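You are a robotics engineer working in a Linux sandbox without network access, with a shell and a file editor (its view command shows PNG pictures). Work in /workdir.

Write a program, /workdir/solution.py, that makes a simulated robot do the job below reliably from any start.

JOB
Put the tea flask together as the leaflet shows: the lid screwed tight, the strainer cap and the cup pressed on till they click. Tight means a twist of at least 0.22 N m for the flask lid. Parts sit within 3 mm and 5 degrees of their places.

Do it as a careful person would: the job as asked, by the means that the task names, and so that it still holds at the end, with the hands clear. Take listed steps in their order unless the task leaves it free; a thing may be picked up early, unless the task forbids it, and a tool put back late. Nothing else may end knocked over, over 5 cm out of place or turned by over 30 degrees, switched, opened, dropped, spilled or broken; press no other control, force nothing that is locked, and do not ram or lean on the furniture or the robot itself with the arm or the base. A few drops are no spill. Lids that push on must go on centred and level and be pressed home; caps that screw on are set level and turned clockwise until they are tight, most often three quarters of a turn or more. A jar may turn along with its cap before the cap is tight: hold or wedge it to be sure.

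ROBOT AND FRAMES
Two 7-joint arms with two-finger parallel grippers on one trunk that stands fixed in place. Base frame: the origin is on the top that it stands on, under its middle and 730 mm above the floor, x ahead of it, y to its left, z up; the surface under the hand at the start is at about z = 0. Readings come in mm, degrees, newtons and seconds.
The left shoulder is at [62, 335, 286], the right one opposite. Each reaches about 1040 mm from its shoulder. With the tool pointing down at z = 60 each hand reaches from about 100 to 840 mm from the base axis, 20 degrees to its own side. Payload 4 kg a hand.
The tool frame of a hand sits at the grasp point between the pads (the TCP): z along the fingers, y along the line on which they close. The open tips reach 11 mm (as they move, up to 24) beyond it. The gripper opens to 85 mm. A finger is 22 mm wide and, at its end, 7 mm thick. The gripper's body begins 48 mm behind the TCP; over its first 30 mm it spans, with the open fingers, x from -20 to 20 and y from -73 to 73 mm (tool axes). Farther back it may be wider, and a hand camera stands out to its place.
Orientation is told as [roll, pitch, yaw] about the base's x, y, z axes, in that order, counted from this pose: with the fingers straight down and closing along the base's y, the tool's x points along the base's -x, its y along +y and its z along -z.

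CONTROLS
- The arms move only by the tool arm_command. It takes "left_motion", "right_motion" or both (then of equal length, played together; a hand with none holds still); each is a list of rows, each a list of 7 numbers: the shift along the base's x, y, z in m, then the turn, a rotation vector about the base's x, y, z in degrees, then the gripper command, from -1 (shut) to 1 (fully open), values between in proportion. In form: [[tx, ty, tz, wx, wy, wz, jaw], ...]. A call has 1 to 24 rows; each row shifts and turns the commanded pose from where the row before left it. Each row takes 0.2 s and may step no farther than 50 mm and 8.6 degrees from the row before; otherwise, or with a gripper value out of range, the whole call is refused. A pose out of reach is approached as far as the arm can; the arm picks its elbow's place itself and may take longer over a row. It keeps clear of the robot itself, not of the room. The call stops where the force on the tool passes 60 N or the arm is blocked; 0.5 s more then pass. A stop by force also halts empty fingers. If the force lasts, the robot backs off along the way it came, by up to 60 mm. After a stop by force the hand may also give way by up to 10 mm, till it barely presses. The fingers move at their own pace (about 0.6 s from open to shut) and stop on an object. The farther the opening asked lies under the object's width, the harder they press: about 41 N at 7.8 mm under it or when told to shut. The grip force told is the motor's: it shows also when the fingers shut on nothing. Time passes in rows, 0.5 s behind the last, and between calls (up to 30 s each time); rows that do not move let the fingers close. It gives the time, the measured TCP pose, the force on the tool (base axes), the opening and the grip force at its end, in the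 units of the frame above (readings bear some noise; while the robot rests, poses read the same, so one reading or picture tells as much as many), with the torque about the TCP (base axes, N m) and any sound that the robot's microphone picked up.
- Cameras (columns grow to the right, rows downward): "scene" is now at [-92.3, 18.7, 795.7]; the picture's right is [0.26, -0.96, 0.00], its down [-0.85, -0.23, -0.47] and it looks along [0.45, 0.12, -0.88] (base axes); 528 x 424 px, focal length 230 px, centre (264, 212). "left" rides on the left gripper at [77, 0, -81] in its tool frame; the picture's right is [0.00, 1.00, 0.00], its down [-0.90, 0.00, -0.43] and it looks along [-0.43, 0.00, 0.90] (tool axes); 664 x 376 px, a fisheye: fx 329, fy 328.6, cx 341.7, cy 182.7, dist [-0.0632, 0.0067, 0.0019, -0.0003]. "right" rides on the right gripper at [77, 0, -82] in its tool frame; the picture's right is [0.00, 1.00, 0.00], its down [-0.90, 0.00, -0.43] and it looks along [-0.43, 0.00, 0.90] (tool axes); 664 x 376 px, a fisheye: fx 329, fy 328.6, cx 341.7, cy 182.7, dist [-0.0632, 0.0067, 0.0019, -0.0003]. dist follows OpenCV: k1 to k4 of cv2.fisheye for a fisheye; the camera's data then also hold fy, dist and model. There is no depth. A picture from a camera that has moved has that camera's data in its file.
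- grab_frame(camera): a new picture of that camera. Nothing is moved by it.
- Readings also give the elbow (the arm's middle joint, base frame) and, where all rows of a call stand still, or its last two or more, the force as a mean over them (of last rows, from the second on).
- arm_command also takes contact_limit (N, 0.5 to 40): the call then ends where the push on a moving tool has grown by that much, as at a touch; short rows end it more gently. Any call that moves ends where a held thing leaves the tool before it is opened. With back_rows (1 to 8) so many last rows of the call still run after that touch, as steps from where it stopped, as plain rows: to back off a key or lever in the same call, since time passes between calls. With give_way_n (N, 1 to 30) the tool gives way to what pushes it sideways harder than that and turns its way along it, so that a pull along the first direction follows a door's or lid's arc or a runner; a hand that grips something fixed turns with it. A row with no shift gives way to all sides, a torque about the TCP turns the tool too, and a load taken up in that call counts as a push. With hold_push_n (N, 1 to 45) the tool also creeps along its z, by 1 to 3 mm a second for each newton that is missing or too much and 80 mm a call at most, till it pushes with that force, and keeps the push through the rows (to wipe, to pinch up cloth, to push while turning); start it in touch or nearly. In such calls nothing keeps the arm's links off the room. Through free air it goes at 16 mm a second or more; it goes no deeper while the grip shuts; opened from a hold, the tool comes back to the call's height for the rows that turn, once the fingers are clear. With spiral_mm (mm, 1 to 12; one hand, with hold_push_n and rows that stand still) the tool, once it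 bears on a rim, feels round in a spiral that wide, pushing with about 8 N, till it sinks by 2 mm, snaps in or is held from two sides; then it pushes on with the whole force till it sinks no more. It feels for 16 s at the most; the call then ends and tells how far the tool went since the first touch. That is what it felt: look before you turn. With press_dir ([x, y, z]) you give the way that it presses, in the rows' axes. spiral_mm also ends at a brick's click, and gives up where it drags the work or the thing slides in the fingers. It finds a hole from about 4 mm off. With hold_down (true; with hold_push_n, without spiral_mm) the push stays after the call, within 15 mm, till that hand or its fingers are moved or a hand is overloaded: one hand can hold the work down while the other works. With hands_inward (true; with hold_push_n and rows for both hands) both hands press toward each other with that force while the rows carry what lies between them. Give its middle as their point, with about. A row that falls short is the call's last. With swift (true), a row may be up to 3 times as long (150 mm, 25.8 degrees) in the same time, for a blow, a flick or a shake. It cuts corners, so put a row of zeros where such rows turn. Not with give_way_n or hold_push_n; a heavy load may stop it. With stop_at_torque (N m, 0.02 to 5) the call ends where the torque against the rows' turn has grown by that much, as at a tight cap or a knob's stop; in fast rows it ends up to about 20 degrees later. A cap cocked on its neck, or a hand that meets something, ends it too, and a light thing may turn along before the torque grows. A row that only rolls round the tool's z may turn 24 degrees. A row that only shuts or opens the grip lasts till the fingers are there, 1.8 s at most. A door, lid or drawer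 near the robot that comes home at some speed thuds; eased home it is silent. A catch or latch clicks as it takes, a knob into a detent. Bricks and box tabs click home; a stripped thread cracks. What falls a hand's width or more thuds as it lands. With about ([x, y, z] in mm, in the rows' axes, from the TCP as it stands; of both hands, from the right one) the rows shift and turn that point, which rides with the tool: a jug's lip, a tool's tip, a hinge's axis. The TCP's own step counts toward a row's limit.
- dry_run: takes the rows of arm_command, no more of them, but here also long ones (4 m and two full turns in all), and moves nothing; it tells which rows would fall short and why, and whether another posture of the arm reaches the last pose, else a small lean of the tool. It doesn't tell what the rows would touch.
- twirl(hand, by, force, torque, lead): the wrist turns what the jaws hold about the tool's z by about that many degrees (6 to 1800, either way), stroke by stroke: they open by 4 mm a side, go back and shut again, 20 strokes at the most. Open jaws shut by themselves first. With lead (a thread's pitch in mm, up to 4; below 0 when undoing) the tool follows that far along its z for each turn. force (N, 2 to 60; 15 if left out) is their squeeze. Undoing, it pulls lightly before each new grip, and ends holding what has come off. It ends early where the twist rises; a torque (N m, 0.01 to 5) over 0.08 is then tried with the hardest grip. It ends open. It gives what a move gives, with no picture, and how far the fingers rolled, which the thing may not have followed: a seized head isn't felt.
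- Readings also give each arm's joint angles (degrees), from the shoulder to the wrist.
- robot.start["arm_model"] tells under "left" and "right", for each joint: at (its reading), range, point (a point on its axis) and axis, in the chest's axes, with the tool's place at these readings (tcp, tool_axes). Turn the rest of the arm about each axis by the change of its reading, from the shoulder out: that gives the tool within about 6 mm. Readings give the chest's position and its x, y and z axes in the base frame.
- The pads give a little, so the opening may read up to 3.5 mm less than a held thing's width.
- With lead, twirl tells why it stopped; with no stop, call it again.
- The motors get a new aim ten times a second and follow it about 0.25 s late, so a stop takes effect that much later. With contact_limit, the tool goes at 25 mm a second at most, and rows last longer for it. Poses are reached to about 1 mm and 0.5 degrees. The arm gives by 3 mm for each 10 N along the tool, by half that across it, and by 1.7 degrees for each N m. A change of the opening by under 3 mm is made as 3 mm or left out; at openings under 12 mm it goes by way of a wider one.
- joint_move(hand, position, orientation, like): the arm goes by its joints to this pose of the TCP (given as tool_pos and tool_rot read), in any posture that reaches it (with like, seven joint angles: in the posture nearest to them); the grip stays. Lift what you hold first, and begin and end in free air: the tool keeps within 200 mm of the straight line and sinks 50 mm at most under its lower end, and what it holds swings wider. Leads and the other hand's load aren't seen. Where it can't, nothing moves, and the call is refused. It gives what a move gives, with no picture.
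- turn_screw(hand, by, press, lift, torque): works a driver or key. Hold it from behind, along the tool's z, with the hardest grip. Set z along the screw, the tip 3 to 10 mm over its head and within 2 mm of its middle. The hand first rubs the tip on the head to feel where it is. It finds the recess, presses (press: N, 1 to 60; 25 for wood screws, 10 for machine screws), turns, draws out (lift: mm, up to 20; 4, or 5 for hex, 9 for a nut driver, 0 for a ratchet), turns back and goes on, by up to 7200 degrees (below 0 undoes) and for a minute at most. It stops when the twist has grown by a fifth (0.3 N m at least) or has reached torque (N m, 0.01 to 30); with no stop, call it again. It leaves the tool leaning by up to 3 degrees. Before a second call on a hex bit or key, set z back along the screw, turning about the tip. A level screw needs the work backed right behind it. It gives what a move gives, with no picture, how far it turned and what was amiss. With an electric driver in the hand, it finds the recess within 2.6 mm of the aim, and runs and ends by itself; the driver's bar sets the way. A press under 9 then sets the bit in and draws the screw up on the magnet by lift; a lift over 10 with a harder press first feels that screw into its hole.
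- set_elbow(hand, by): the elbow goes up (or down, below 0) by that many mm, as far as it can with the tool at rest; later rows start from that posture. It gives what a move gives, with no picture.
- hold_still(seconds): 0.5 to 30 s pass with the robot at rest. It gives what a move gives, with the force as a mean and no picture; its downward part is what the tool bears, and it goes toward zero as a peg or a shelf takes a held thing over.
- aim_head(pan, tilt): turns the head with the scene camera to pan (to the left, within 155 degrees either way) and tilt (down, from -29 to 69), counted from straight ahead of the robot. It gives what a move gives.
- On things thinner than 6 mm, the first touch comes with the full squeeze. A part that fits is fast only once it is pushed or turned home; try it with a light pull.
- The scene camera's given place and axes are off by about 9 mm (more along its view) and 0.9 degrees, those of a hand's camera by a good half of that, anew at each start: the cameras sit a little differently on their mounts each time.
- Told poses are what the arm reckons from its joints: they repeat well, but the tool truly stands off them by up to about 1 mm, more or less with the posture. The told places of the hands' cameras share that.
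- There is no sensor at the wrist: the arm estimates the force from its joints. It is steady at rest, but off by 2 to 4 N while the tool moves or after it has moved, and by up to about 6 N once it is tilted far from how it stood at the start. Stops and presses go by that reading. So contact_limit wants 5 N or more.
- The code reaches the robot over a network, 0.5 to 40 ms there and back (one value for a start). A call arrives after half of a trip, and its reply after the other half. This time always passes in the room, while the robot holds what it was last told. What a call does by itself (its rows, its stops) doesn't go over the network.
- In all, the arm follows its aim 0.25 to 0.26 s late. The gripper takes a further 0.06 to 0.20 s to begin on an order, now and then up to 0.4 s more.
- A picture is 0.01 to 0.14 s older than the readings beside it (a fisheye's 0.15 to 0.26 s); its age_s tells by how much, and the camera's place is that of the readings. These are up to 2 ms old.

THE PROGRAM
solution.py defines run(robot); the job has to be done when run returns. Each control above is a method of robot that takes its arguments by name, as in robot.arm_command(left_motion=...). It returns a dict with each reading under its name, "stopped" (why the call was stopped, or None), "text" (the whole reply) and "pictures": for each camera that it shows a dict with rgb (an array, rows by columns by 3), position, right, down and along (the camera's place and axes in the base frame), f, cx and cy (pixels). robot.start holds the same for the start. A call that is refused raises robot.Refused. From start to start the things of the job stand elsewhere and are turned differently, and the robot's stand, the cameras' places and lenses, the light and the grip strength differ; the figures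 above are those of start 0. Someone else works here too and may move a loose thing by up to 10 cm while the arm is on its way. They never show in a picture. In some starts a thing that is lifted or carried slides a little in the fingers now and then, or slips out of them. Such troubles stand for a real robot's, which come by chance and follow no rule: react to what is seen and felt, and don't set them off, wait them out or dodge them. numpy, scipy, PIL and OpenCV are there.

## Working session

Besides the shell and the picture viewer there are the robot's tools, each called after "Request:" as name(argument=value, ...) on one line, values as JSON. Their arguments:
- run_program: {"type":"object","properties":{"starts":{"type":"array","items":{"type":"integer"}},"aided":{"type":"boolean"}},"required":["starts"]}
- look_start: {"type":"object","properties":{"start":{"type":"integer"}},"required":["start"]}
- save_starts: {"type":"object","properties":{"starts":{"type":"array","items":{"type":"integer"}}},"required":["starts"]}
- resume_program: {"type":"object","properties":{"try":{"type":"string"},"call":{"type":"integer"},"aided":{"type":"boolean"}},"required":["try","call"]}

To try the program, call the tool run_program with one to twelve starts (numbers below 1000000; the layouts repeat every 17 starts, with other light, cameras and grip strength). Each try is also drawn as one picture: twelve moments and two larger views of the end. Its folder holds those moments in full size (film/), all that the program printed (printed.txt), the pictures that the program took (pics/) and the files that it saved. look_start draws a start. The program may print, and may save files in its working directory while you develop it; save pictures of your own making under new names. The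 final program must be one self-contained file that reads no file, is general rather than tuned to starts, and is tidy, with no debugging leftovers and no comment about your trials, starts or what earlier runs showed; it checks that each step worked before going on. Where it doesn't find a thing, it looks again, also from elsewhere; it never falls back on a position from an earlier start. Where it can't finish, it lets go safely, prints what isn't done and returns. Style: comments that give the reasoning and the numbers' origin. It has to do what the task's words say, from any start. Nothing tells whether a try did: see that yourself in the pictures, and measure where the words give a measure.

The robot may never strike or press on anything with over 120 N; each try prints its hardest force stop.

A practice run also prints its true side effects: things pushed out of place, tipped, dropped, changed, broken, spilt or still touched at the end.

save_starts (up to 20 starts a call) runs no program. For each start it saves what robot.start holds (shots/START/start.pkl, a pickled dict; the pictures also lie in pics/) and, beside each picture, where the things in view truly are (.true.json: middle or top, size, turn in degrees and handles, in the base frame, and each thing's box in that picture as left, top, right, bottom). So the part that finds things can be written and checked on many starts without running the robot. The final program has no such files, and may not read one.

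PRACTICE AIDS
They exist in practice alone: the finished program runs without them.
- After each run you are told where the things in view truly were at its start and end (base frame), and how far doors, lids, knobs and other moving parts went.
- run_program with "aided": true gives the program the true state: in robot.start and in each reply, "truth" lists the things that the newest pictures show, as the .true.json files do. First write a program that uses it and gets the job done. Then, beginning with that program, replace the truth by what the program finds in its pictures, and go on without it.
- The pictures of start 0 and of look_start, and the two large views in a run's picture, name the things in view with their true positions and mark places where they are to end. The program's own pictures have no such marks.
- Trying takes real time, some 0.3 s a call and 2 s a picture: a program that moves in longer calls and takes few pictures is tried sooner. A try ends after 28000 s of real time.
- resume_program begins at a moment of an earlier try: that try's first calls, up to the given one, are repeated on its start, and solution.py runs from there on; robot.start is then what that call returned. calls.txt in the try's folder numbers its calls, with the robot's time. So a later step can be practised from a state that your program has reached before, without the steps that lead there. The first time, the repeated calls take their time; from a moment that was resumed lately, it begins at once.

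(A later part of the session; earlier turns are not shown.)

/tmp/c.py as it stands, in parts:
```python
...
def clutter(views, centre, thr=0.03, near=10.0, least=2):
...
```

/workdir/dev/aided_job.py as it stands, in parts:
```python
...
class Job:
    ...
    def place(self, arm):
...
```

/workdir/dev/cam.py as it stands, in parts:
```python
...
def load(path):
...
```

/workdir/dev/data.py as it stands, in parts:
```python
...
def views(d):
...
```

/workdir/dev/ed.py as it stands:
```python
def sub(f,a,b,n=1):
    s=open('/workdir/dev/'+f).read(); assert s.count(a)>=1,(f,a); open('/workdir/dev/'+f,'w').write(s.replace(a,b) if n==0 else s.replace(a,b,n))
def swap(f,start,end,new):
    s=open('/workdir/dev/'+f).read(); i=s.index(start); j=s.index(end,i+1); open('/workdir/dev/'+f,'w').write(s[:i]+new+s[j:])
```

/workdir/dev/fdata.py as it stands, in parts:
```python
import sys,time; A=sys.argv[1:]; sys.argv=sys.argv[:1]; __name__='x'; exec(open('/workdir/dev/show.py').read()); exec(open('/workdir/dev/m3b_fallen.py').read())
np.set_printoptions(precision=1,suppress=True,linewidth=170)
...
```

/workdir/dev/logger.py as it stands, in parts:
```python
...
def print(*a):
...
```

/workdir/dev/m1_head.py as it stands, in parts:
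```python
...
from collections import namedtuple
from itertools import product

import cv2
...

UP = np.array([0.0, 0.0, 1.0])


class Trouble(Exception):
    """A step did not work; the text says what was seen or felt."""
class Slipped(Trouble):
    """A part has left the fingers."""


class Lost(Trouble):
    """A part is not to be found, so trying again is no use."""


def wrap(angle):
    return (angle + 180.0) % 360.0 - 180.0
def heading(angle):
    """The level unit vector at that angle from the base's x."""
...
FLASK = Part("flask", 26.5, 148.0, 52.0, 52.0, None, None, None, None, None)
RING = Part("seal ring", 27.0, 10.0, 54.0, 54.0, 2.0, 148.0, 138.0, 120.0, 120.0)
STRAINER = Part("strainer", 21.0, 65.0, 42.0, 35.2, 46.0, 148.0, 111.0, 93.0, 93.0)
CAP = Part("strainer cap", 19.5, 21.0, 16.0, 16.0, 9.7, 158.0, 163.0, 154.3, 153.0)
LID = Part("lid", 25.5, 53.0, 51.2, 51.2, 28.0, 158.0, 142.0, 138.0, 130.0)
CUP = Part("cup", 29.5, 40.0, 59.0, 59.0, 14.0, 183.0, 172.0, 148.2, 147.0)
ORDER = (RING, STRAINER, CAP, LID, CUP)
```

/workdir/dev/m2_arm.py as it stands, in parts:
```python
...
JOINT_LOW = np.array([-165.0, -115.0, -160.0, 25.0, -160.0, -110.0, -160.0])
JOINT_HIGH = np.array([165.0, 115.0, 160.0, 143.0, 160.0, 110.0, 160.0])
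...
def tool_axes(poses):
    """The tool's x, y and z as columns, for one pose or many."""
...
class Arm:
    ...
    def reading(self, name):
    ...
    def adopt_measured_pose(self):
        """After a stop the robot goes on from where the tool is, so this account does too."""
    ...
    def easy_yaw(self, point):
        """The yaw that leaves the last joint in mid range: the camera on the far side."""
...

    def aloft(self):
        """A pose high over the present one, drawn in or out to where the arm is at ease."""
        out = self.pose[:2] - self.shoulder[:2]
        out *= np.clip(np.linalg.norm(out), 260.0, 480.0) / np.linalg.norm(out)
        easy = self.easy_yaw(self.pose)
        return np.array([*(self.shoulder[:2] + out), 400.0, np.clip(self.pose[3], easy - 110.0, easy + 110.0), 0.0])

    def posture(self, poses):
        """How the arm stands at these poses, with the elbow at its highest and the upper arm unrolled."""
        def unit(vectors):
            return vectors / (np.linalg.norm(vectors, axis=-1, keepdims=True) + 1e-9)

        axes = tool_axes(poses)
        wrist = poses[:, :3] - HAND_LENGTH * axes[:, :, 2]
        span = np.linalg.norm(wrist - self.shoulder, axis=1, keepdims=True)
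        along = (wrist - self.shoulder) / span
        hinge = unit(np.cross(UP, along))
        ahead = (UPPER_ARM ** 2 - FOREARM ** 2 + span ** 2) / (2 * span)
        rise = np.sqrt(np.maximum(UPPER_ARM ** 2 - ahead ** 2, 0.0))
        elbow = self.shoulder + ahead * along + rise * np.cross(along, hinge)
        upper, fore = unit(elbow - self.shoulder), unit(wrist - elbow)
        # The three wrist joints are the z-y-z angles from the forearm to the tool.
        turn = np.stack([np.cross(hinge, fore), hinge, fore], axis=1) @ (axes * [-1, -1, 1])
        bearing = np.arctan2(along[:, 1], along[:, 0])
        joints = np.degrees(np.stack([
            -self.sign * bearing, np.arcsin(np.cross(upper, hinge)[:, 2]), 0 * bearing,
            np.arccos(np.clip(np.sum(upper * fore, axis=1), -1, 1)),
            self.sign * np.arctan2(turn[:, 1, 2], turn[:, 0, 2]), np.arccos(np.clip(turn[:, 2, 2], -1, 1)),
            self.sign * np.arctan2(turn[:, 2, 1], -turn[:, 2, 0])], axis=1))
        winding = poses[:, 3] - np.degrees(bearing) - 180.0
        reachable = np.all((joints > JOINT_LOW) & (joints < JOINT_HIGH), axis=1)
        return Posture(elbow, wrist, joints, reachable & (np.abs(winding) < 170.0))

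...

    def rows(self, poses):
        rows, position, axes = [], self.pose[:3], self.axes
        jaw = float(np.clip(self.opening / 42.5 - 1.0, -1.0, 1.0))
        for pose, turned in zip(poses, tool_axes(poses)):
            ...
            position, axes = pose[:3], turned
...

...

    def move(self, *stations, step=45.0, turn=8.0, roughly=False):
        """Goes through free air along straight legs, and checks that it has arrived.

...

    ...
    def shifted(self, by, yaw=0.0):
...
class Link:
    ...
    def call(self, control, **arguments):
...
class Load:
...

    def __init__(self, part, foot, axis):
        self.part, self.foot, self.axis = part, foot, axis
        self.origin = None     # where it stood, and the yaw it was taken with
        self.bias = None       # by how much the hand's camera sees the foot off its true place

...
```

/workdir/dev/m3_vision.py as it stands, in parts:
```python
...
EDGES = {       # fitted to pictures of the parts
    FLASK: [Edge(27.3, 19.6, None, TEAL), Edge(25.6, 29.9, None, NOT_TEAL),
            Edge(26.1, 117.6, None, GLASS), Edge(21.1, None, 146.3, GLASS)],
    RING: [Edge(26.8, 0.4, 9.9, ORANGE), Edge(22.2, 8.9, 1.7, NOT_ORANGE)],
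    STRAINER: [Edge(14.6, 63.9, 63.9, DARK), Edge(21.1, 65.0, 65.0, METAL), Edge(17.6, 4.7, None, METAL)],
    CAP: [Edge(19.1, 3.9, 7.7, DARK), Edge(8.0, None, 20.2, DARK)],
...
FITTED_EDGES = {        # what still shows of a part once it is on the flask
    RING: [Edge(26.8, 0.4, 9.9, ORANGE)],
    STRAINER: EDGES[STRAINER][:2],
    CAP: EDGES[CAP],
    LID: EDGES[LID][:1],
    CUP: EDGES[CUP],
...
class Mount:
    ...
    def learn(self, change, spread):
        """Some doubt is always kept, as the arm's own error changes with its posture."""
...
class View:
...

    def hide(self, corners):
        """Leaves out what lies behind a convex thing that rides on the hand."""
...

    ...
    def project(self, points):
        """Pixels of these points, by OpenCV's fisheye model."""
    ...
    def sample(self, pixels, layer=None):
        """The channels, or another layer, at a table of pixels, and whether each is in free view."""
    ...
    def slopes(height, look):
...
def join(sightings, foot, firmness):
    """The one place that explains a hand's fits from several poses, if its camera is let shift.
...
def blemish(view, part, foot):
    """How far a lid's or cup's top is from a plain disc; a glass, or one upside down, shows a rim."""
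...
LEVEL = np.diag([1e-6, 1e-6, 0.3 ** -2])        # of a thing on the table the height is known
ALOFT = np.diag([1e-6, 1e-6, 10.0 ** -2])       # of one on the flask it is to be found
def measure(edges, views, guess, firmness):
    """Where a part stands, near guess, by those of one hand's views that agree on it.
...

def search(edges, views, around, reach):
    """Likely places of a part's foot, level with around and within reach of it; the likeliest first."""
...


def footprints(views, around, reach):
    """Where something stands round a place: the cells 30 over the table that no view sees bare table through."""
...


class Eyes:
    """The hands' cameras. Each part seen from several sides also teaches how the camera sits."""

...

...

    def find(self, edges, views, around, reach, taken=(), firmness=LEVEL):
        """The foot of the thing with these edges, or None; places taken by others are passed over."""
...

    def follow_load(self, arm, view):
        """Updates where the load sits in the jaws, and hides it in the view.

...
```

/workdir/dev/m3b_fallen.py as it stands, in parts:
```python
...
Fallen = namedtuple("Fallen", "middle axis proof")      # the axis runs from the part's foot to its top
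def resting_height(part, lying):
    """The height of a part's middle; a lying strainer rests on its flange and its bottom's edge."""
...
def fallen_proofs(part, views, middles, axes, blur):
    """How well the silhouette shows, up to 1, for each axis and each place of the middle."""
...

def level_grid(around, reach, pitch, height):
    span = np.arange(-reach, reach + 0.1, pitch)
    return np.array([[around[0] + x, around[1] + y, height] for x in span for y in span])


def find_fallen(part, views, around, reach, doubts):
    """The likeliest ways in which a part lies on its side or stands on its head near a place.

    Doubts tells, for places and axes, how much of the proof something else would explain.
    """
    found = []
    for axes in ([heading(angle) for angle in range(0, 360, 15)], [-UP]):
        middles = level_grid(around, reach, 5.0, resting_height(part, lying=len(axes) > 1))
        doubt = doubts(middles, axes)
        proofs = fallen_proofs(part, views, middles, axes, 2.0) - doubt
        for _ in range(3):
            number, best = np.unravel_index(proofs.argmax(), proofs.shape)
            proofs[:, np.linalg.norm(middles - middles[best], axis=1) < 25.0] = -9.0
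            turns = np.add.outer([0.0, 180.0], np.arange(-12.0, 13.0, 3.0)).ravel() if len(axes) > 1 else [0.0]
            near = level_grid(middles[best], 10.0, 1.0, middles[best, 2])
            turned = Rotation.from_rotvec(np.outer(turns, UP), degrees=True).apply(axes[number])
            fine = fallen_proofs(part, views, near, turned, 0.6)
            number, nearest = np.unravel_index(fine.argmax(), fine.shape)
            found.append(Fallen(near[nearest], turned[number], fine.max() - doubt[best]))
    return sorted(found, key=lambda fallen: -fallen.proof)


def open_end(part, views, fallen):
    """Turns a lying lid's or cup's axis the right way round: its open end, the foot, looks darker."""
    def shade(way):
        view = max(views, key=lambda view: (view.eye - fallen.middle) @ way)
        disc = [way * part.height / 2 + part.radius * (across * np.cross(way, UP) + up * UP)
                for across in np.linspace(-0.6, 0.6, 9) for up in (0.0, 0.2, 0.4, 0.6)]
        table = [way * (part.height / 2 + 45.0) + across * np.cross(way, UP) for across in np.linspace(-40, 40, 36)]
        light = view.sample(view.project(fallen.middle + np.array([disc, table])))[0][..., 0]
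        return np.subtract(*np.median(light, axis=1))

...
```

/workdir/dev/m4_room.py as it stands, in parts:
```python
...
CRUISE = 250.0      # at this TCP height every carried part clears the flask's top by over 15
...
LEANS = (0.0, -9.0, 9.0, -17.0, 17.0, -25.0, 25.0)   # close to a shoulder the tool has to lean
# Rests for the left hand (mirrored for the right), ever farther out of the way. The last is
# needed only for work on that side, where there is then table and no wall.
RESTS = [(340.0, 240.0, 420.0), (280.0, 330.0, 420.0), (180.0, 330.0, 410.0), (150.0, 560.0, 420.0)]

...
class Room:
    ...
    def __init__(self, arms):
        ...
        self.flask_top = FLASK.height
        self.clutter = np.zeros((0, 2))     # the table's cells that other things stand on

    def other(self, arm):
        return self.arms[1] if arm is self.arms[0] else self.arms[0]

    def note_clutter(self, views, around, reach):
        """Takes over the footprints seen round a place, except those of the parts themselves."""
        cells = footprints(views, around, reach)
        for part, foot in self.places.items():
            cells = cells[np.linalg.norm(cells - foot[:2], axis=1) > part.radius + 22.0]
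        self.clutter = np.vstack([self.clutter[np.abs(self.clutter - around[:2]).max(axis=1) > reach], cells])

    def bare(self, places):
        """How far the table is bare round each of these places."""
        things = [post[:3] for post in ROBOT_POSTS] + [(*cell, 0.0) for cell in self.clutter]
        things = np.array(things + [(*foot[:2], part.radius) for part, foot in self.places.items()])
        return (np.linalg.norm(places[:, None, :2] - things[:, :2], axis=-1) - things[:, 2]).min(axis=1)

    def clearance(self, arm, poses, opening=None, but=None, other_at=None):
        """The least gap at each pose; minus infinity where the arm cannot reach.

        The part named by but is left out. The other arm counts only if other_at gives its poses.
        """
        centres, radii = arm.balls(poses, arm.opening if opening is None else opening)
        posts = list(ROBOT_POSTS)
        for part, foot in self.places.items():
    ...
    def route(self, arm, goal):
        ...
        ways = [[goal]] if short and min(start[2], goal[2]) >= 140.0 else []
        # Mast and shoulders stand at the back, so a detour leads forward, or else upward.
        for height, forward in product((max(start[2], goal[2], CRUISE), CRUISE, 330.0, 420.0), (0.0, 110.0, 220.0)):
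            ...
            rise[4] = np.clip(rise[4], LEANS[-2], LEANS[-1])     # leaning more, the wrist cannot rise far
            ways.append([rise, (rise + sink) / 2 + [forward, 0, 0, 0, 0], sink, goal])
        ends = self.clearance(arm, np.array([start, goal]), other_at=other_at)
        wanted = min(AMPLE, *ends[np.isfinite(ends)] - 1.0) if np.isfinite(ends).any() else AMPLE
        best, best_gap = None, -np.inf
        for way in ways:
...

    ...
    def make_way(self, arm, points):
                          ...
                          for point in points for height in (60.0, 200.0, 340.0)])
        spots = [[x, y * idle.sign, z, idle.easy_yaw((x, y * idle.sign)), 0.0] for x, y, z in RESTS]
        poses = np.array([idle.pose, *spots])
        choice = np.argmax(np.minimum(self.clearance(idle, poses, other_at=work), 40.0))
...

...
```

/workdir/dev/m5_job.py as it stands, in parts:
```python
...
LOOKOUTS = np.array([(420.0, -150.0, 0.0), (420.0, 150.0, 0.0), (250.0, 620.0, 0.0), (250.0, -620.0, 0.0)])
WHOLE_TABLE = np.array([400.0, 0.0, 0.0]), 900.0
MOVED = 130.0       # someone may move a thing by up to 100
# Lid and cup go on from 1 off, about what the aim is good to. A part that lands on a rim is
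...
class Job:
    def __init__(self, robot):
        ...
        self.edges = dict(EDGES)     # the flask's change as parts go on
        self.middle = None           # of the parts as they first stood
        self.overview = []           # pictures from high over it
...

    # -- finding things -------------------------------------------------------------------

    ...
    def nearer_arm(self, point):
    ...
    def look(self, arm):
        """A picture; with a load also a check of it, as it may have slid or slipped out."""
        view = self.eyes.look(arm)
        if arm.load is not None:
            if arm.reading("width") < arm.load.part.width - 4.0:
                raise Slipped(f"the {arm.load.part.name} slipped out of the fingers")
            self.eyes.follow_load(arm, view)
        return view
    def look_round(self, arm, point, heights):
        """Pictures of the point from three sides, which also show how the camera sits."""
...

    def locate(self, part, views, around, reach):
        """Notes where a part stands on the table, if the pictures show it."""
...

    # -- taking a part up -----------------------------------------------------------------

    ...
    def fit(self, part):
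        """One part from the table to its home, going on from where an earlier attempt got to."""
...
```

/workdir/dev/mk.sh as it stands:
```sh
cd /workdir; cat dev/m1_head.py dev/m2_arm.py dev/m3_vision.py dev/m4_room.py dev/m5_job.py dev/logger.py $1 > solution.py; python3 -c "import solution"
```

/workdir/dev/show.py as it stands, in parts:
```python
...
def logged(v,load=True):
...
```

```bash
cd /workdir && cat dev/vis.py && ls shots | tr '\n' ' ' && python3 - <<'E'
import json,glob
for s in range(17):
    fs=glob.glob(f'shots/{s}/pics/*scene*.true.json')+glob.glob(f'shots/{s}/pics/*left*.true.json')+glob.glob(f'shots/{s}/pics/*right*.true.json')
    T={}
    for f in fs:
        d=json.load(open(f)); d=d if isinstance(d,list) else d.get('things',d)
        for t in d:
            if 'guest' not in t['name']: T[t['name']]=t['centre']
    print(s,' '.join(f"{k.split()[-1]}({v[0]:.0f},{v[1]:.0f})" for k,v in sorted(T.items())))
E
grep -h "find.*seen_on_flask" runs/028_*/log.txt runs/026_*/log.txt | grep -v locate | sed -E 's/.*seen_on_flask\/fit //; s/\[[^]]*\]//' | awk '{k=$1" "$2; if($1=="lid"||$1=="cup"||$1=="strainer"&&$2!="cap")k=$1; for(i=1;i<=NF;i++) if($i ~ /^0\.[0-9]+\/[0-9]$/){a[k]=a[k]" "$i; break}} END{for(k in a)print k,a[k]}'
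```

```text
import sys; sys.path.insert(0,'/workdir/dev')
from data import *
exec(''.join(open('/workdir/dev/'+f).read() for f in ('m1_head.py','m2_arm.py','m3_vision.py')))
PARTS={p.name:p for p in (FLASK,*ORDER)}
def mkview(v,mount,load=False):
    p,R=np.array(v['tcp']),np.array(v['axes'])
    hidden=[p+c@R.T for c in finger_corners(v['width'])]
    if load and v['load']:
        part=PARTS[v['load'][0]]; f,a=np.array(v['load'][1]),np.array(v['load'][2])
        hidden.append(np.array([p+R@(f+h*a+(part.radius+1)*heading(t)) for h in (-3,part.height) for t in range(0,360,20)]))
    w=View(pic(v),mount); [w.hide(h) for h in hidden]; w.v=v; return w
def truefoot(v,part):
    t=v['T'].get(LONG[part.name]); return None if t is None else np.array([*t['centre'][:2],t['foot_top_z'][0]],float)
0 1 10 11 12 13 14 15 16 2 3 4 5 6 7 8 9 0 cup(186,169) leaflet(512,113) lid(319,84) ring(206,72) cap(262,204) flask(215,-107) strainer(92,0)
1 cup(562,-55) leaflet(329,175) lid(466,-56) ring(91,-91) cap(336,16) flask(241,-188) strainer(611,-223)
2 cup(387,-198) leaflet(420,157) lid(365,-78) ring(144,-157) cap(251,-101) flask(596,-174) strainer(582,-51)
3 cup(546,-13) leaflet(462,182) lid(455,-177) ring(400,-45) cap(190,-240) flask(365,-121) strainer(281,-97)
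4 cup(563,-58) leaflet(434,171) lid(197,-106) ring(466,-86) cap(480,12) flask(304,-108) strainer(534,-187)
5 cup(567,-193) leaflet(456,218) lid(496,-46) ring(245,-158) cap(372,-162) flask(306,-59) strainer(390,42)
6 cup(551,-51) leaflet(444,212) lid(456,-115) ring(204,-209) cap(322,21) flask(378,-206) strainer(586,-132)
7 cup(619,-19) leaflet(439,167) lid(346,-270) ring(391,-111) cap(446,-30) flask(451,-235) strainer(508,-93)
8 cup(358,-82) leaflet(391,223) lid(564,-36) ring(159,-100) cap(283,9) flask(282,-121) strainer(353,9)
9 cup(111,559) lid(270,442) ring(241,760) tray(330,35) cap(344,803) flask(266,594) strainer(135,661)
10 cup(128,495) lid(203,695) ring(193,596) tray(280,-115) cap(188,774) flask(273,377) strainer(227,457)
11 cup(218,-74) leaflet(482,148) lid(105,-4) ring(293,365) cap(282,194) flask(320,53) strainer(217,12)
12 cup(369,-106) leaflet(413,177) lid(520,-205) ring(356,-267) cap(479,-50) flask(618,-264) strainer(183,-261)
13 propeller(130,565) cup(87,143) leaflet(492,216) lid(293,215) ring(248,122) cap(218,305) flask(198,6) strainer(189,215) nut(130,800) leaflet(429,800) guard(130,800)
14 cup(332,194) leaflet(563,173) lid(189,-85) ring(243,267) cap(62,114) flask(300,26) strainer(229,158)
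15 cup(124,149) leaflet(556,131) lid(318,231) ring(229,149) cap(146,45) flask(318,-196) strainer(304,110)
16 cup(191,460) lid(310,364) ring(188,743) tray(280,-115) cap(60,514) flask(218,585) strainer(350,551)
seal ring  0.76/3 0.76/3 0.71/3 0.75/3 0.75/3 0.75/3 0.75/3 0.70/3 0.75/3 0.76/3 0.70/3 0.76/3
strainer  0.74/3 0.73/3 0.78/3 0.77/3 0.74/3 0.62/3 0.78/3 0.79/3 0.77/3 0.67/3 0.78/3 0.80/3
lid  0.55/2 0.59/2 0.61/2 0.53/2 0.85/3 0.62/2 0.60/2 0.58/2 0.59/2 0.83/3 0.59/2
cup  0.81/3 0.78/3 0.86/3 0.84/3 0.81/3 0.85/3 0.81/3 0.82/3 0.81/3 0.81/3 0.77/3
strainer cap  0.82/3 0.83/3 0.76/3 0.76/3 0.77/3 0.81/3 0.80/3 0.76/3 0.83/3 0.83/3 0.76/3 0.77/3
```

```bash
cd /workdir && python3 dev/occ.py
```

```text
032_start37 [0.34, 0.49, 0.47, 0.64, 0.35, 0.48, 0.65, 0.78]
032_start13 [0.37, 0.46, 0.46, 0.47, 1.0, 1.0, 1.0, 1.0]
032_start10 [1.0, 1.0, 0.57, 0.2, 0.39, 0.37, 0.46]
032_start5 [0.49, 0.43, 0.63, 0.25, 0.36, 0.41, 0.56, 0.64]
026_start16 [0.61, 1.0, 0.3, 0.14, 0.51, 0.44, 0.68, 0.44]
026_start15 [0.35, 0.61, 0.58, 0.82, 1.0, 1.0, 0.6, 1.0]
```

View /tmp/a.png

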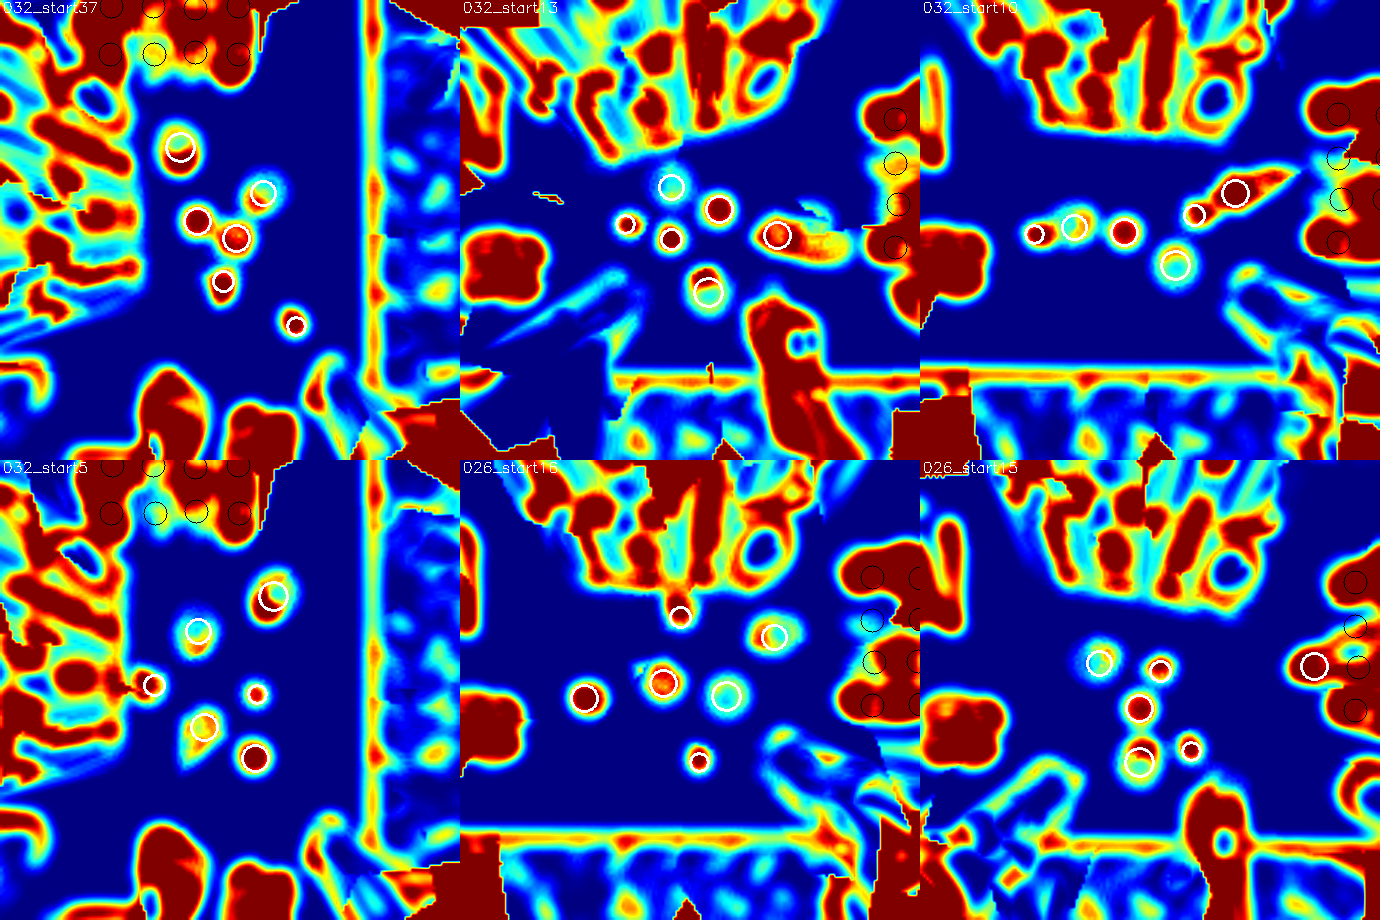

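```bash
cd /workdir && grep -h "left the tool" runs/02[678]_*/log.txt | head -5; ls runs/028_start35 | grep -v '^v' ; grep -n -i -B1 -A2 "left" runs/028_start35/calls.txt | grep -i -A2 -B1 "tool\b" | cut -c1-260 | head -12
cat > dev/onflask.py <<'E'
exec(open('/workdir/dev/fdata.py').read())
import collections
D=collections.defaultdict(list)
for run in sorted(glob.glob('/workdir/runs/028_*')):
    V=views(run)
    for i,v in enumerate(V[:-2]):
        first=v['tag']==V[i+1]['tag']==V[i+2]['tag'] and V[i-1]['tag']!=v['tag']
        if first and (v['tag'][:2]==['look_round','seen_on_flask'] or (v['tag'][:2]==['look_round','inspect'] and v['part']=='flask' and not v['done'])):
            k=len(v['done'])
            if k==5: continue
            part=ORDER[k]; W=[logged(x,False) for x in V[i:i+3]]; a=np.array(v['places']['flask'])+part.home*UP
            S=[measure(FITTED_EDGES[part],W,g,ALOFT) for g in [a,*search(FITTED_EDGES[part],W,a,130.)][:8]]
            S=[s for s in S if len(s.fits)>1]
            s=max(S,key=lambda s:s.proof,default=None)
            D[part.name].append('-' if s is None else '%.2f@%.0f,%.0f'%(s.proof,np.linalg.norm((s.foot-a)[:2]),s.foot[2]-part.home))
for k in D: print(k,*D[k])
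E
python3 dev/onflask.py
```

```text
    STOP arm_command stopped in row 3 (right hand): the held thing left the tool; the commanded pose is now the measured one 374.9 ['over_flask', 'set_on', 'fit', 'fit']
calls.txt
film
film.png
log.txt
pics
printed.txt
solution.py
seal ring - - - - - - - -
strainer 0.29@106,5 0.27@0,-3 - - - 0.17@0,-1 0.30@128,-5
strainer cap 0.18@5,-2 - 0.19@6,0 - 0.18@6,-1 - -
lid 0.30@106,3 0.26@126,1 - - 0.30@119,1 0.36@146,-2 0.24@136,-3
cup - - - - - -
```

```bash
cd /workdir && rm -rf dev_bak032 && cp -r dev dev_bak032 && cat > /tmp/e1.py <<'E'
import sys; sys.path.insert(0,'/workdir/dev')
from ed import *
# ---- head
sub('m1_head.py','''    """A part has left the fingers."""
''','''    """A part has left the fingers over that place on the table."""

    def __init__(self, part, place):
        super().__init__(f"the {part.name} slipped out of the fingers")
        self.place = place
''')
sub('m1_head.py','''class Lost(Trouble):
    """A part is not to be found, so trying again is no use."""


''','')
sub('m1_head.py','''UP = np.array([0.0, 0.0, 1.0])
''','''UP = np.array([0.0, 0.0, 1.0])
FLAT = np.array([1.0, 1.0, 0.0])     # times a point, this gives the place on the table under it
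''')
# ---- arm
swap('m2_arm.py','    def aloft(self):','    def posture(','''    def eased(self, pose):
        """The pose drawn in or out, and untwisted, to where the arm is at ease."""
        out = pose[:2] - self.shoulder[:2]
        out *= np.clip(np.linalg.norm(out), 260.0, 480.0) / np.linalg.norm(out)
        easy = self.easy_yaw(pose)
        return np.array([*(self.shoulder[:2] + out), pose[2], np.clip(pose[3], easy - 110.0, easy + 110.0), 0.0])

    def aloft(self):
        """A pose high over everything on the table, near the present one."""
        return self.eased(self.shifted((400.0 - self.pose[2]) * UP))

''')
sub('m2_arm.py','''    def posture(self, poses):''','''    def posture(self, poses, leeway=0.0):''')
sub('m2_arm.py','''np.all((joints > JOINT_LOW) & (joints < JOINT_HIGH), axis=1)''','''np.all((joints > JOINT_LOW - leeway) & (joints < JOINT_HIGH + leeway), axis=1)''')
sub('m2_arm.py',''', leeway=0.0):''','''):''')
sub('m2_arm.py','''(joints > JOINT_LOW - leeway) & (joints < JOINT_HIGH + leeway)''','''(joints > JOINT_LOW) & (joints < JOINT_HIGH)''')
swap('m2_arm.py','    def rows(self, poses):','    def move(','''    def command(self, poses, **options):
        rows, position, axes = [], self.pose[:3], self.axes
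        jaw = float(np.clip(self.opening / 42.5 - 1.0, -1.0, 1.0))
        for pose, turned in zip(poses, tool_axes(poses)):
            turn = Rotation.from_matrix(turned @ axes.T).as_rotvec(degrees=True)
            rows.append([*((pose[:3] - position) / 1000.0).tolist(), *turn.tolist(), jaw])
            position, axes = pose[:3], turned
        reply = self.link.call("arm_command", **{f"{self.side}_motion": rows}, **options)
        self.pose, self.axes = poses[-1].copy(), axes
        return reply["stopped"]

    def follow(self, poses, **options):
        """Runs through the poses; returns why it stopped early, or None."""
        for first in range(0, len(poses), 24):
            stopped = self.command(poses[first:first + 24], **options)
            if stopped:
                self.adopt_measured_pose()
                if self.load is not None and "left the tool" in stopped:
                    self.command(np.tile(self.pose, (4, 1)))     # time for empty jaws to shut
                    self.check_load()
                return stopped
        return None

    def check_load(self):
        """The opening may read 3.5 less than a held thing's width, but no more."""
        if self.reading("width") < self.load.part.waist - 4.0:
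            part, self.load = self.load.part, None
            raise Slipped(part, self.pose[:3] * FLAT)

''')
sub('m2_arm.py','''    def __init__(self, part, foot, axis):
        self.part, self.foot, self.axis = part, foot, axis
        self.origin = None     # where it stood, and the yaw it was taken with
''','''    def __init__(self, part, foot, axis, origin=None):
        self.part, self.foot, self.axis = part, foot, axis
        self.origin = origin   # a pose of the hand in which the part rests on the table
''')
# ---- vision
sub('m3_vision.py','''    def hide(self, corners):''','''    def slopes(self):
        """How fast the picture changes at each pixel; plain table stays under 0.02."""
        return np.linalg.norm(np.gradient(cv2.GaussianBlur(self.channels, (0, 0), 1.0), axis=(0, 1)), axis=(0, 3))

    def hide(self, corners):''')
swap('m3_vision.py','def footprints(','class Eyes','''def level_grid(around, reach, pitch, height):
    """A square table of points at that height."""
    span = np.arange(-reach, reach + 0.1, pitch)
    return np.dstack(np.broadcast_arrays(around[0] + span[:, None], around[1] + span, height))


def footprints(views, around, reach):
    """Where something stands round a place: the cells 30 up that no view sees bare table through."""
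    cells = level_grid(around, reach, 10.0, 30.0)
    seen, bare = np.zeros((2, *cells.shape[:2]))
    for view in views:
        plain = cv2.distanceTransform((view.slopes() < 0.03).astype(np.uint8), cv2.DIST_L2, 3)
        plain, free = view.sample(view.project(cells), plain)
        seen += free
        bare += free & (plain * np.linalg.norm(cells - view.eye, axis=-1) / view.lens["f"] > 10.0)
    return cells[(seen >= 2) & (bare == 0)][:, :2]


def open_table(views, feet):
    """The stretch of plain table that the parts stand on, as cells; whatever turns up there is a part.

    Round a cell of bare table no pixel shows an edge, round a glass a seventh of them do.
    """
    cells = level_grid(np.median(feet, axis=0), 450.0, 6.0, 25.0)
    disc = np.array([radius * heading(angle) for radius in (8.0, 17.0, 26.0) for angle in range(0, 360, 30)])
    plain = np.zeros(cells.shape[:2], bool)
    for view in views:
        edges = cv2.GaussianBlur((view.slopes() > 0.02).astype(np.float32), (0, 0), 1.5)
        edges, free = view.sample(view.project(cells.reshape(-1, 1, 3) + disc), edges)
        plain |= (free.all(axis=1) & (edges.mean(axis=1) < 0.05)).reshape(plain.shape)
    patches, to_part = ndimage.label(plain)[0], cKDTree(feet[:, :2]).query(cells[..., :2])[0]
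    stretch = np.isin(patches, patches[plain & (to_part < 70.0)]) | (to_part < 42.0)
    return cells[ndimage.binary_fill_holes(stretch)][:, :2]


''')
swap('m3_vision.py','    def find(self','    def follow_load','''    def find(self, edges, views, around, reach, convincing, free=None, firmness=LEVEL):
        """The foot of the thing with these edges, or None.

        Of the sightings only the convincing ones count, and of the places only the free ones.
        """
        hands = [[view for view in views if view.mount is mount] for mount in self.mounts.values()]
        guesses = np.array([around, *search(edges, views, around, reach)])
        guesses = guesses[free(guesses)] if free else guesses
        sightings = [measure(edges, own, guess, firmness) for guess in guesses[:8] for own in hands if own]
        for sighting in sorted(sightings, key=lambda sighting: -sighting.proof):
            if len(sighting.fits) >= min(len(views), 2) and convincing(sighting):
                if len(sighting.fits) > 1:
                    sighting.fits[0][0].mount.learn(sighting.change, sighting.spread)
                return sighting.foot
        return None

''')
sub('m3_vision.py','''def search(edges''','''def likely(sighting):
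    return sighting.proof > 0.25


def certain(sighting):
    """Seen from over it, a part proves itself by over 0.5, and anything else by under 0.37."""
    return sighting.proof > 0.4


def plain_topped(part, sighting):
    """An upright lid's or cup's blemish is under 0.016; that of anything else is over 0.03."""
    return min(blemish(view, part, fit.foot) for view, fit in sighting.fits) < 0.022


def search(edges''')
# ---- fallen
swap('m3b_fallen.py','def level_grid(','def open_end','''def find_fallen(part, views, around, reach, free):
    """The likeliest ways in which a part lies on its side or stands on its head at a free place."""
    found = []
    for axes in ([heading(angle) for angle in range(0, 360, 15)], [-UP]):
        lying = len(axes) > 1
        middles = level_grid(around, reach, 5.0, resting_height(part, lying)).reshape(-1, 3)
        middles = middles[free(middles)]
        if not len(middles):
            break
        proofs = fallen_proofs(part, views, middles, axes, 2.0)
        for _ in range(3):
            number, best = np.unravel_index(proofs.argmax(), proofs.shape)
            proofs[:, np.linalg.norm(middles - middles[best], axis=1) < 25.0] = -1.0
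            turns = np.add.outer([0.0, 180.0], np.arange(-12.0, 13.0, 3.0)).ravel() if lying else [0.0]
            turned = Rotation.from_rotvec(np.outer(turns, UP), degrees=True).apply(axes[number])
            near = level_grid(middles[best], 10.0, 1.0, middles[best, 2]).reshape(-1, 3)
            fine = fallen_proofs(part, views, near, turned, 0.6)
            number, nearest = np.unravel_index(fine.argmax(), fine.shape)
            found.append(Fallen(near[nearest], turned[number], fine.max()))
    return sorted(found, key=lambda fallen: -fallen.proof)


''')
# ---- room
sub('m4_room.py','''# Rests for the left hand (mirrored for the right), ever farther out of the way. The last is
# needed only for work on that side, where there is then table and no wall.
''','''# Rests for the left hand (mirrored for the right), ever farther out of the way.
''')
sub('m4_room.py','''        self.clutter = np.zeros((0, 2))     # the table's cells that other things stand on
''','''        self.clutter = np.zeros((0, 2))     # the table's cells that other things stand on
        self.open_table = None              # a tree of those that only the parts stand on
''')
swap('m4_room.py','    def note_clutter(','    def bare(','''    def note_clutter(self, views, around, reach):
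        """Takes over the footprints seen round a place, except those of the parts themselves."""
        cells = footprints(views, around, reach)
        cells = cells[self.open_table.query(cells)[0] > 4.3]      # half a cell's diagonal
        for part, foot in self.places.items():
            cells = cells[np.linalg.norm(cells - foot[:2], axis=1) > part.radius + 22.0]
        self.clutter = np.vstack([self.clutter[np.abs(self.clutter - around[:2]).max(axis=1) > reach], cells])

    def free_for(self, part, stray):
        """A test of which places the part could be at: not in another's, and at most stray off the open table."""
        def free(places):
            taken = [np.linalg.norm((places - foot)[:, :2], axis=1) < other.radius + 14.0
                     for other, foot in self.places.items() if other is not part]
            if self.open_table is not None:
                taken.append(self.open_table.query(places[:, :2])[0] > stray)
            return ~np.any([np.zeros(len(places), bool), *taken], axis=0)

        return free

''')
sub('m4_room.py','''            ways.append([rise, (rise + sink) / 2 + [forward, 0, 0, 0, 0], sink, goal])
''','''            ways.append([rise, (rise + sink) / 2 + [forward, 0, 0, 0, 0], sink, goal])
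        # Near the end of its reach the arm has to draw in before the wrist can turn.
        ways += [[rise, arm.eased(rise), arm.eased(sink), sink, goal] for rise, _, sink, _ in ways[-12::3]]
''')
sub('m4_room.py','''        spots = [[x, y * idle.sign, z, idle.easy_yaw((x, y * idle.sign)), 0.0] for x, y, z in RESTS]
''','''        # Beyond the shoulder there may be a wall, unless parts have been seen to stand there.
        widest = 330.0 if self.open_table is None else max(330.0, (self.open_table.data[:, 1] * idle.sign).max() - 150.0)
        spots = [[x, y * idle.sign, z, idle.easy_yaw((x, y * idle.sign)), 0.0] for x, y, z in RESTS if y <= widest]
''')
E
python3 /tmp/e1.py; grep -n "rows(" dev/m*_*.py | grep -v old
```

```text
(no output)
```

```bash
cd /workdir && cat > /tmp/e2.py <<'E'
import sys; sys.path.insert(0,'/workdir/dev')
from ed import *
swap('m4_room.py','        # Mast and shoulders stand at the back','        ends = self.clearance','''        for height in (max(start[2], goal[2], CRUISE), CRUISE, 330.0, 420.0):
            rise, sink = start.copy(), goal.copy()
            rise[2], sink[2] = max(start[2], height), max(goal[2], height)
            rise[4] = np.clip(rise[4], LEANS[-2], LEANS[-1])     # leaning more, the wrist cannot rise far
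            # Mast and shoulders stand at the back, so a detour leads forward.
            ways += [[rise, (rise + sink) / 2 + [forward, 0, 0, 0, 0], sink, goal] for forward in (0, 110, 220)]
            # Near the end of its reach the arm has to draw in before the wrist can turn.
            ways.append([rise, arm.eased(rise), arm.eased(sink), sink, goal])
''')
swap('m4_room.py','        # Beyond the shoulder there may be','        poses = np.array([idle.pose','''        # Beyond the shoulder there may be a wall, unless the parts stand on that side.
        rests = RESTS if any(foot[1] * idle.sign > 200.0 for foot in self.places.values()) else RESTS[:-1]
        spots = [[x, y * idle.sign, z, idle.easy_yaw((x, y * idle.sign)), 0.0] for x, y, z in rests]
''')
swap('m4_room.py','    def free_for(','    def bare(','''    def free_for(self, part, places, stray=15.0):
        """At which places the part could be: not at another's, and at most stray off the open table."""
        free = np.ones(len(places), bool)
        if self.open_table is not None:
            free = self.open_table.query(places[:, :2])[0] < stray
        for other, foot in self.places.items():
            if other is not part:
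                free &= np.linalg.norm((places - foot)[:, :2], axis=1) > other.radius + 14.0
        return free

''')
sub('m1_head.py','''from itertools import product
''','''from functools import partial
from itertools import product
''')
# ---- job
swap('m5_job.py','        self.middle = None','    # -- finding things','''        self.first_places = None     # where the parts stood at first
        self.overview = []           # pictures from high over them
        self.flask_seen_by = None    # each arm has its own small error, so each measures for itself
        self.last_place = None       # where the part at hand was last seen or let go
        self.fast = []               # the parts that have clicked or come tight
        self.fitted = []             # those seen at home as well
        self.twists = []             # the lid's, stroke by stroke

''')
swap('m5_job.py','''        if arm.load is not None:
            if arm.reading("width") < arm.load.part.width''','            self.eyes.follow_load','''        if arm.load is not None:
            arm.check_load()
''')
swap('m5_job.py','    def locate(','    # -- taking a part up','''    def locate(self, part, views, around, reach, from_above=False):
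        """Notes where a part stands upright on the table, if the pictures show it.

        Only pictures from above tell for certain; from the side, parts are seen faintly.
        """
        def convincing(sighting):
            proven = certain if from_above and part is not FLASK else likely
            topped = part is LID or (part is CUP and from_above)
            return proven(sighting) and (not topped or plain_topped(part, sighting))

        free = partial(self.room.free_for, part, stray=40.0)
        foot = self.eyes.find(self.edges[part], views, around, reach, convincing, free)
        if foot is not None:
            self.room.places[part] = foot * FLAT
        return foot is not None

    def survey(self):
        """Finds all parts: each hand looks round from where it starts, then one from over the parts."""
        def locate_missing():
            for part in (CUP, RING, CAP, STRAINER, LID, FLASK):     # the plainest to see come first
                if part not in self.room.places:
                    self.locate(part, views, *WHOLE_TABLE)

        views = [self.look(arm) for arm in self.arms]
        for arm in self.arms:
            views += self.look_round(arm, arm.aloft(), [400.0])
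        locate_missing()
        for lookout in self.lookouts():
            views = self.look_round(self.nearer_arm(lookout), lookout, [400.0])
            locate_missing()
        if not self.room.places:
            raise Trouble("no part is to be seen")
        middle = np.median(list(self.room.places.values()), axis=0)
        views = self.overview = self.look_round(self.nearer_arm(middle), middle, HIGH_UP)
        for part, place in list(self.room.places.items()):
            self.locate(part, views, place, MOVED)
        locate_missing()
        self.first_places = np.array(list(self.room.places.values()))
        self.room.open_table = cKDTree(open_table(views, self.first_places))
        if FLASK not in self.room.places:
            self.seek(FLASK, middle)

    def lookouts(self):
        """Places to look round from while fewer than half of the parts are found."""
        return takewhile(lambda _: len(self.room.places) < len(EDGES) / 2, LOOKOUTS)

    def seek(self, part, around):
        """Looks for a part that is not where it was: from over that place, then over the other parts'."""
        if part is not FLASK:
            self.room.places.pop(part, None)
            self.last_place = around
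        visited = []
        for point in (around, *sorted(self.first_places, key=lambda place: np.linalg.norm(place - around))):
            if all(np.linalg.norm(point - earlier) > 120.0 for earlier in visited):
                visited.append(point)
                arm = next((arm for arm in self.arms if arm.load), self.nearer_arm(point))
                views = self.look_round(arm, point, HIGH_UP)
                if self.locate(part, views, point, 300.0, from_above=True):
                    return
                if part in SHAPES and self.raise_fallen(part, views, point):
                    return
        raise Trouble(f"the {part.name} is nowhere to be seen on the table")

    def inspect(self, arm, part):
        """Measures from close by where a part stands, and what stands round it."""
        for _ in range(4):
            before = self.room.places[part]
            heights = CLOSE_BY + (self.room.flask_top - 100.0) * (part is FLASK)
            views = self.look_round(arm, before, heights)
            if not self.locate(part, views, before, MOVED, from_above=True):
                self.seek(part, before)
            elif np.linalg.norm(self.room.places[part] - before) < 15.0:
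                break
        else:
            raise Trouble(f"the {part.name} is not found in one place twice")
        for other, place in list(self.room.places.items()):
            if other not in (part, FLASK) and np.linalg.norm(place - before) < 150.0:
                self.locate(other, views, place, 30.0)
        self.room.note_clutter(self.overview + views, before, 200.0)
        if part is FLASK:
            self.flask_seen_by = arm

    def still_there(self, arm, part):
        """Whether one picture shows the part where it was measured; by itself it is good to 3 or so."""
        foot = self.eyes.find(self.edges[part], [self.look(arm)], self.room.places[part], 14.0, likely)
        return foot is not None and np.linalg.norm(foot - self.room.places[part]) < 4.0

''')
sub('m5_job.py','''MOVED = 130.0 ''','''HIGH_UP, CLOSE_BY = np.array([340.0, 400.0]), np.array([200.0, 240.0, 280.0])    # heights to look from
MOVED = 130.0 ''')
sub('m1_head.py','import product','import product, takewhile')
E
python3 /tmp/e2.py; grep -h -c "look_round/survey\|survey" runs/028_*/log.txt | head -3; python3 - <<'E'
import json,glob
for d in sorted(glob.glob('/workdir/runs/0[23][0-9]_*/views.json')):
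    V=json.load(open(d)); s=[v for v in V if 'survey' in v['tag']]
    if s: print(d.split('/')[3],len(s),len(V[8]['places']) if len(V)>8 else '',end=' | ')
E
```

```text
6
6
6Traceback (most recent call last):
  File "<stdin>", line 4, in <module>
KeyError: 'places'
```

```bash
cd /workdir && python3 - <<'E'
import json,glob
for d in sorted(glob.glob('/workdir/runs/0[23][0-9]_*/views.json')):
    V=json.load(open(d)); s=[v for v in V if 'survey' in v['tag']]
    if s and len(V)>8 and 'places' in V[8]: print(d.split('/')[3],len(s),len(V[8]['places']),end=' | ')
E
```

```text
025_start14 11 6 | 025_start2 11 6 | 026_start15 11 6 | 026_start16 11 6 | 026_start2 11 6 | 026_start6 11 6 | 026_start7 11 6 | 026_start8 11 6 | 027_start1 11 6 | 027_start3 11 6 | 027_start5 11 6 | 027_start6 11 6 | 028_start35 11 6 | 028_start36 11 6 | 028_start37 11 6 | 028_start39 11 6 | 028_start42 11 6 | 028_start44 11 6 | 028_start46 11 6 | 028_start47 11 6 | 029_start13 11 6 | 030_start13 11 6 | 030_start37 11 6 | 030_start5 11 6 | 030_start9 11 6 | 031_start10 11 6 | 031_start13 11 6 | 031_start37 11 6 | 031_start5 11 6 | 032_start10 11 6 | 032_start13 11 6 | 032_start37 11 6 | 032_start5 11 6 | 
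```

```bash
cd /workdir && grep -n "def \|^[A-Z_, ]* = " dev/m5_job.py && grep -n "free_for\|eased" dev/m4_room.py
```

```text
7:LOOKOUTS = np.array([(420.0, -150.0, 0.0), (420.0, 150.0, 0.0), (250.0, 620.0, 0.0), (250.0, -620.0, 0.0)])
8:WHOLE_TABLE = np.array([400.0, 0.0, 0.0]), 900.0
9:HIGH_UP, CLOSE_BY = np.array([340.0, 400.0]), np.array([200.0, 240.0, 280.0])    # heights to look from
10:MOVED = 130.0       # someone may move a thing by up to 100
13:AIMS = [np.zeros(3), *(1.2 * heading(angle) for angle in (0, 120, 240)),
15:DEV_STOP = []  # DEV
16:SWING = 45.0        # leaning so far, the hand's camera still clears the table by 10
17:TIGHT = 0.26        # N m: the 0.22 asked for, and the scatter of a mean of six readings
20:def open_for(part):
24:def about_middle(part, middles, yaws, pitches):
30:def clear_of_mast(foot, part):
38:    def __init__(self, robot):
54:    def best_pose(self, arm, poses, yaw, **options):
62:    def nearer_arm(self, point):
65:    def look(self, arm):
73:    def look_round(self, arm, point, heights):
85:    def locate(self, part, views, around, reach, from_above=False):
90:        def convincing(sighting):
101:    def survey(self):
103:        def locate_missing():
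127:    def lookouts(self):
131:    def seek(self, part, around):
148:    def inspect(self, arm, part):
167:    def still_there(self, arm, part):
174:    def placings(self, arm, load):
184:    def grasp(self, arm, part):
204:    def fetch(self, part):
232:    def let_go(self, arm):
238:    def put_back(self, arm):
249:    def fallen_grasp(self, arm, part, middle, axis):
260:    def grip_waist(self, arm, part, middle, axis):
266:    def turning_place(self, arm, part):
278:    def stand_up(self, part, middle, axis):
284:        def resting(tilt):
288:        def set_down(tilt, swing_to):
327:    def over_flask(self, arm, choose_pose):
337:    def press_home(self, arm):
347:    def set_on(self, arm):
349:        def placing():
377:    def press_cup(self, arm):
379:        def pressing():
393:    def tighten(self, arm):
400:        def stroke_start(arm):
404:        def room_to_turn(arm):
444:    def seen_on_flask(self, arm, part):
458:    def fit(self, part):
477:    def recover(self, trouble):
494:    def assemble(self):
508:def run(robot):
43:    def free_for(self, part, places, stray=15.0):
101:            ways.append([rise, arm.eased(rise), arm.eased(sink), sink, goal])
```

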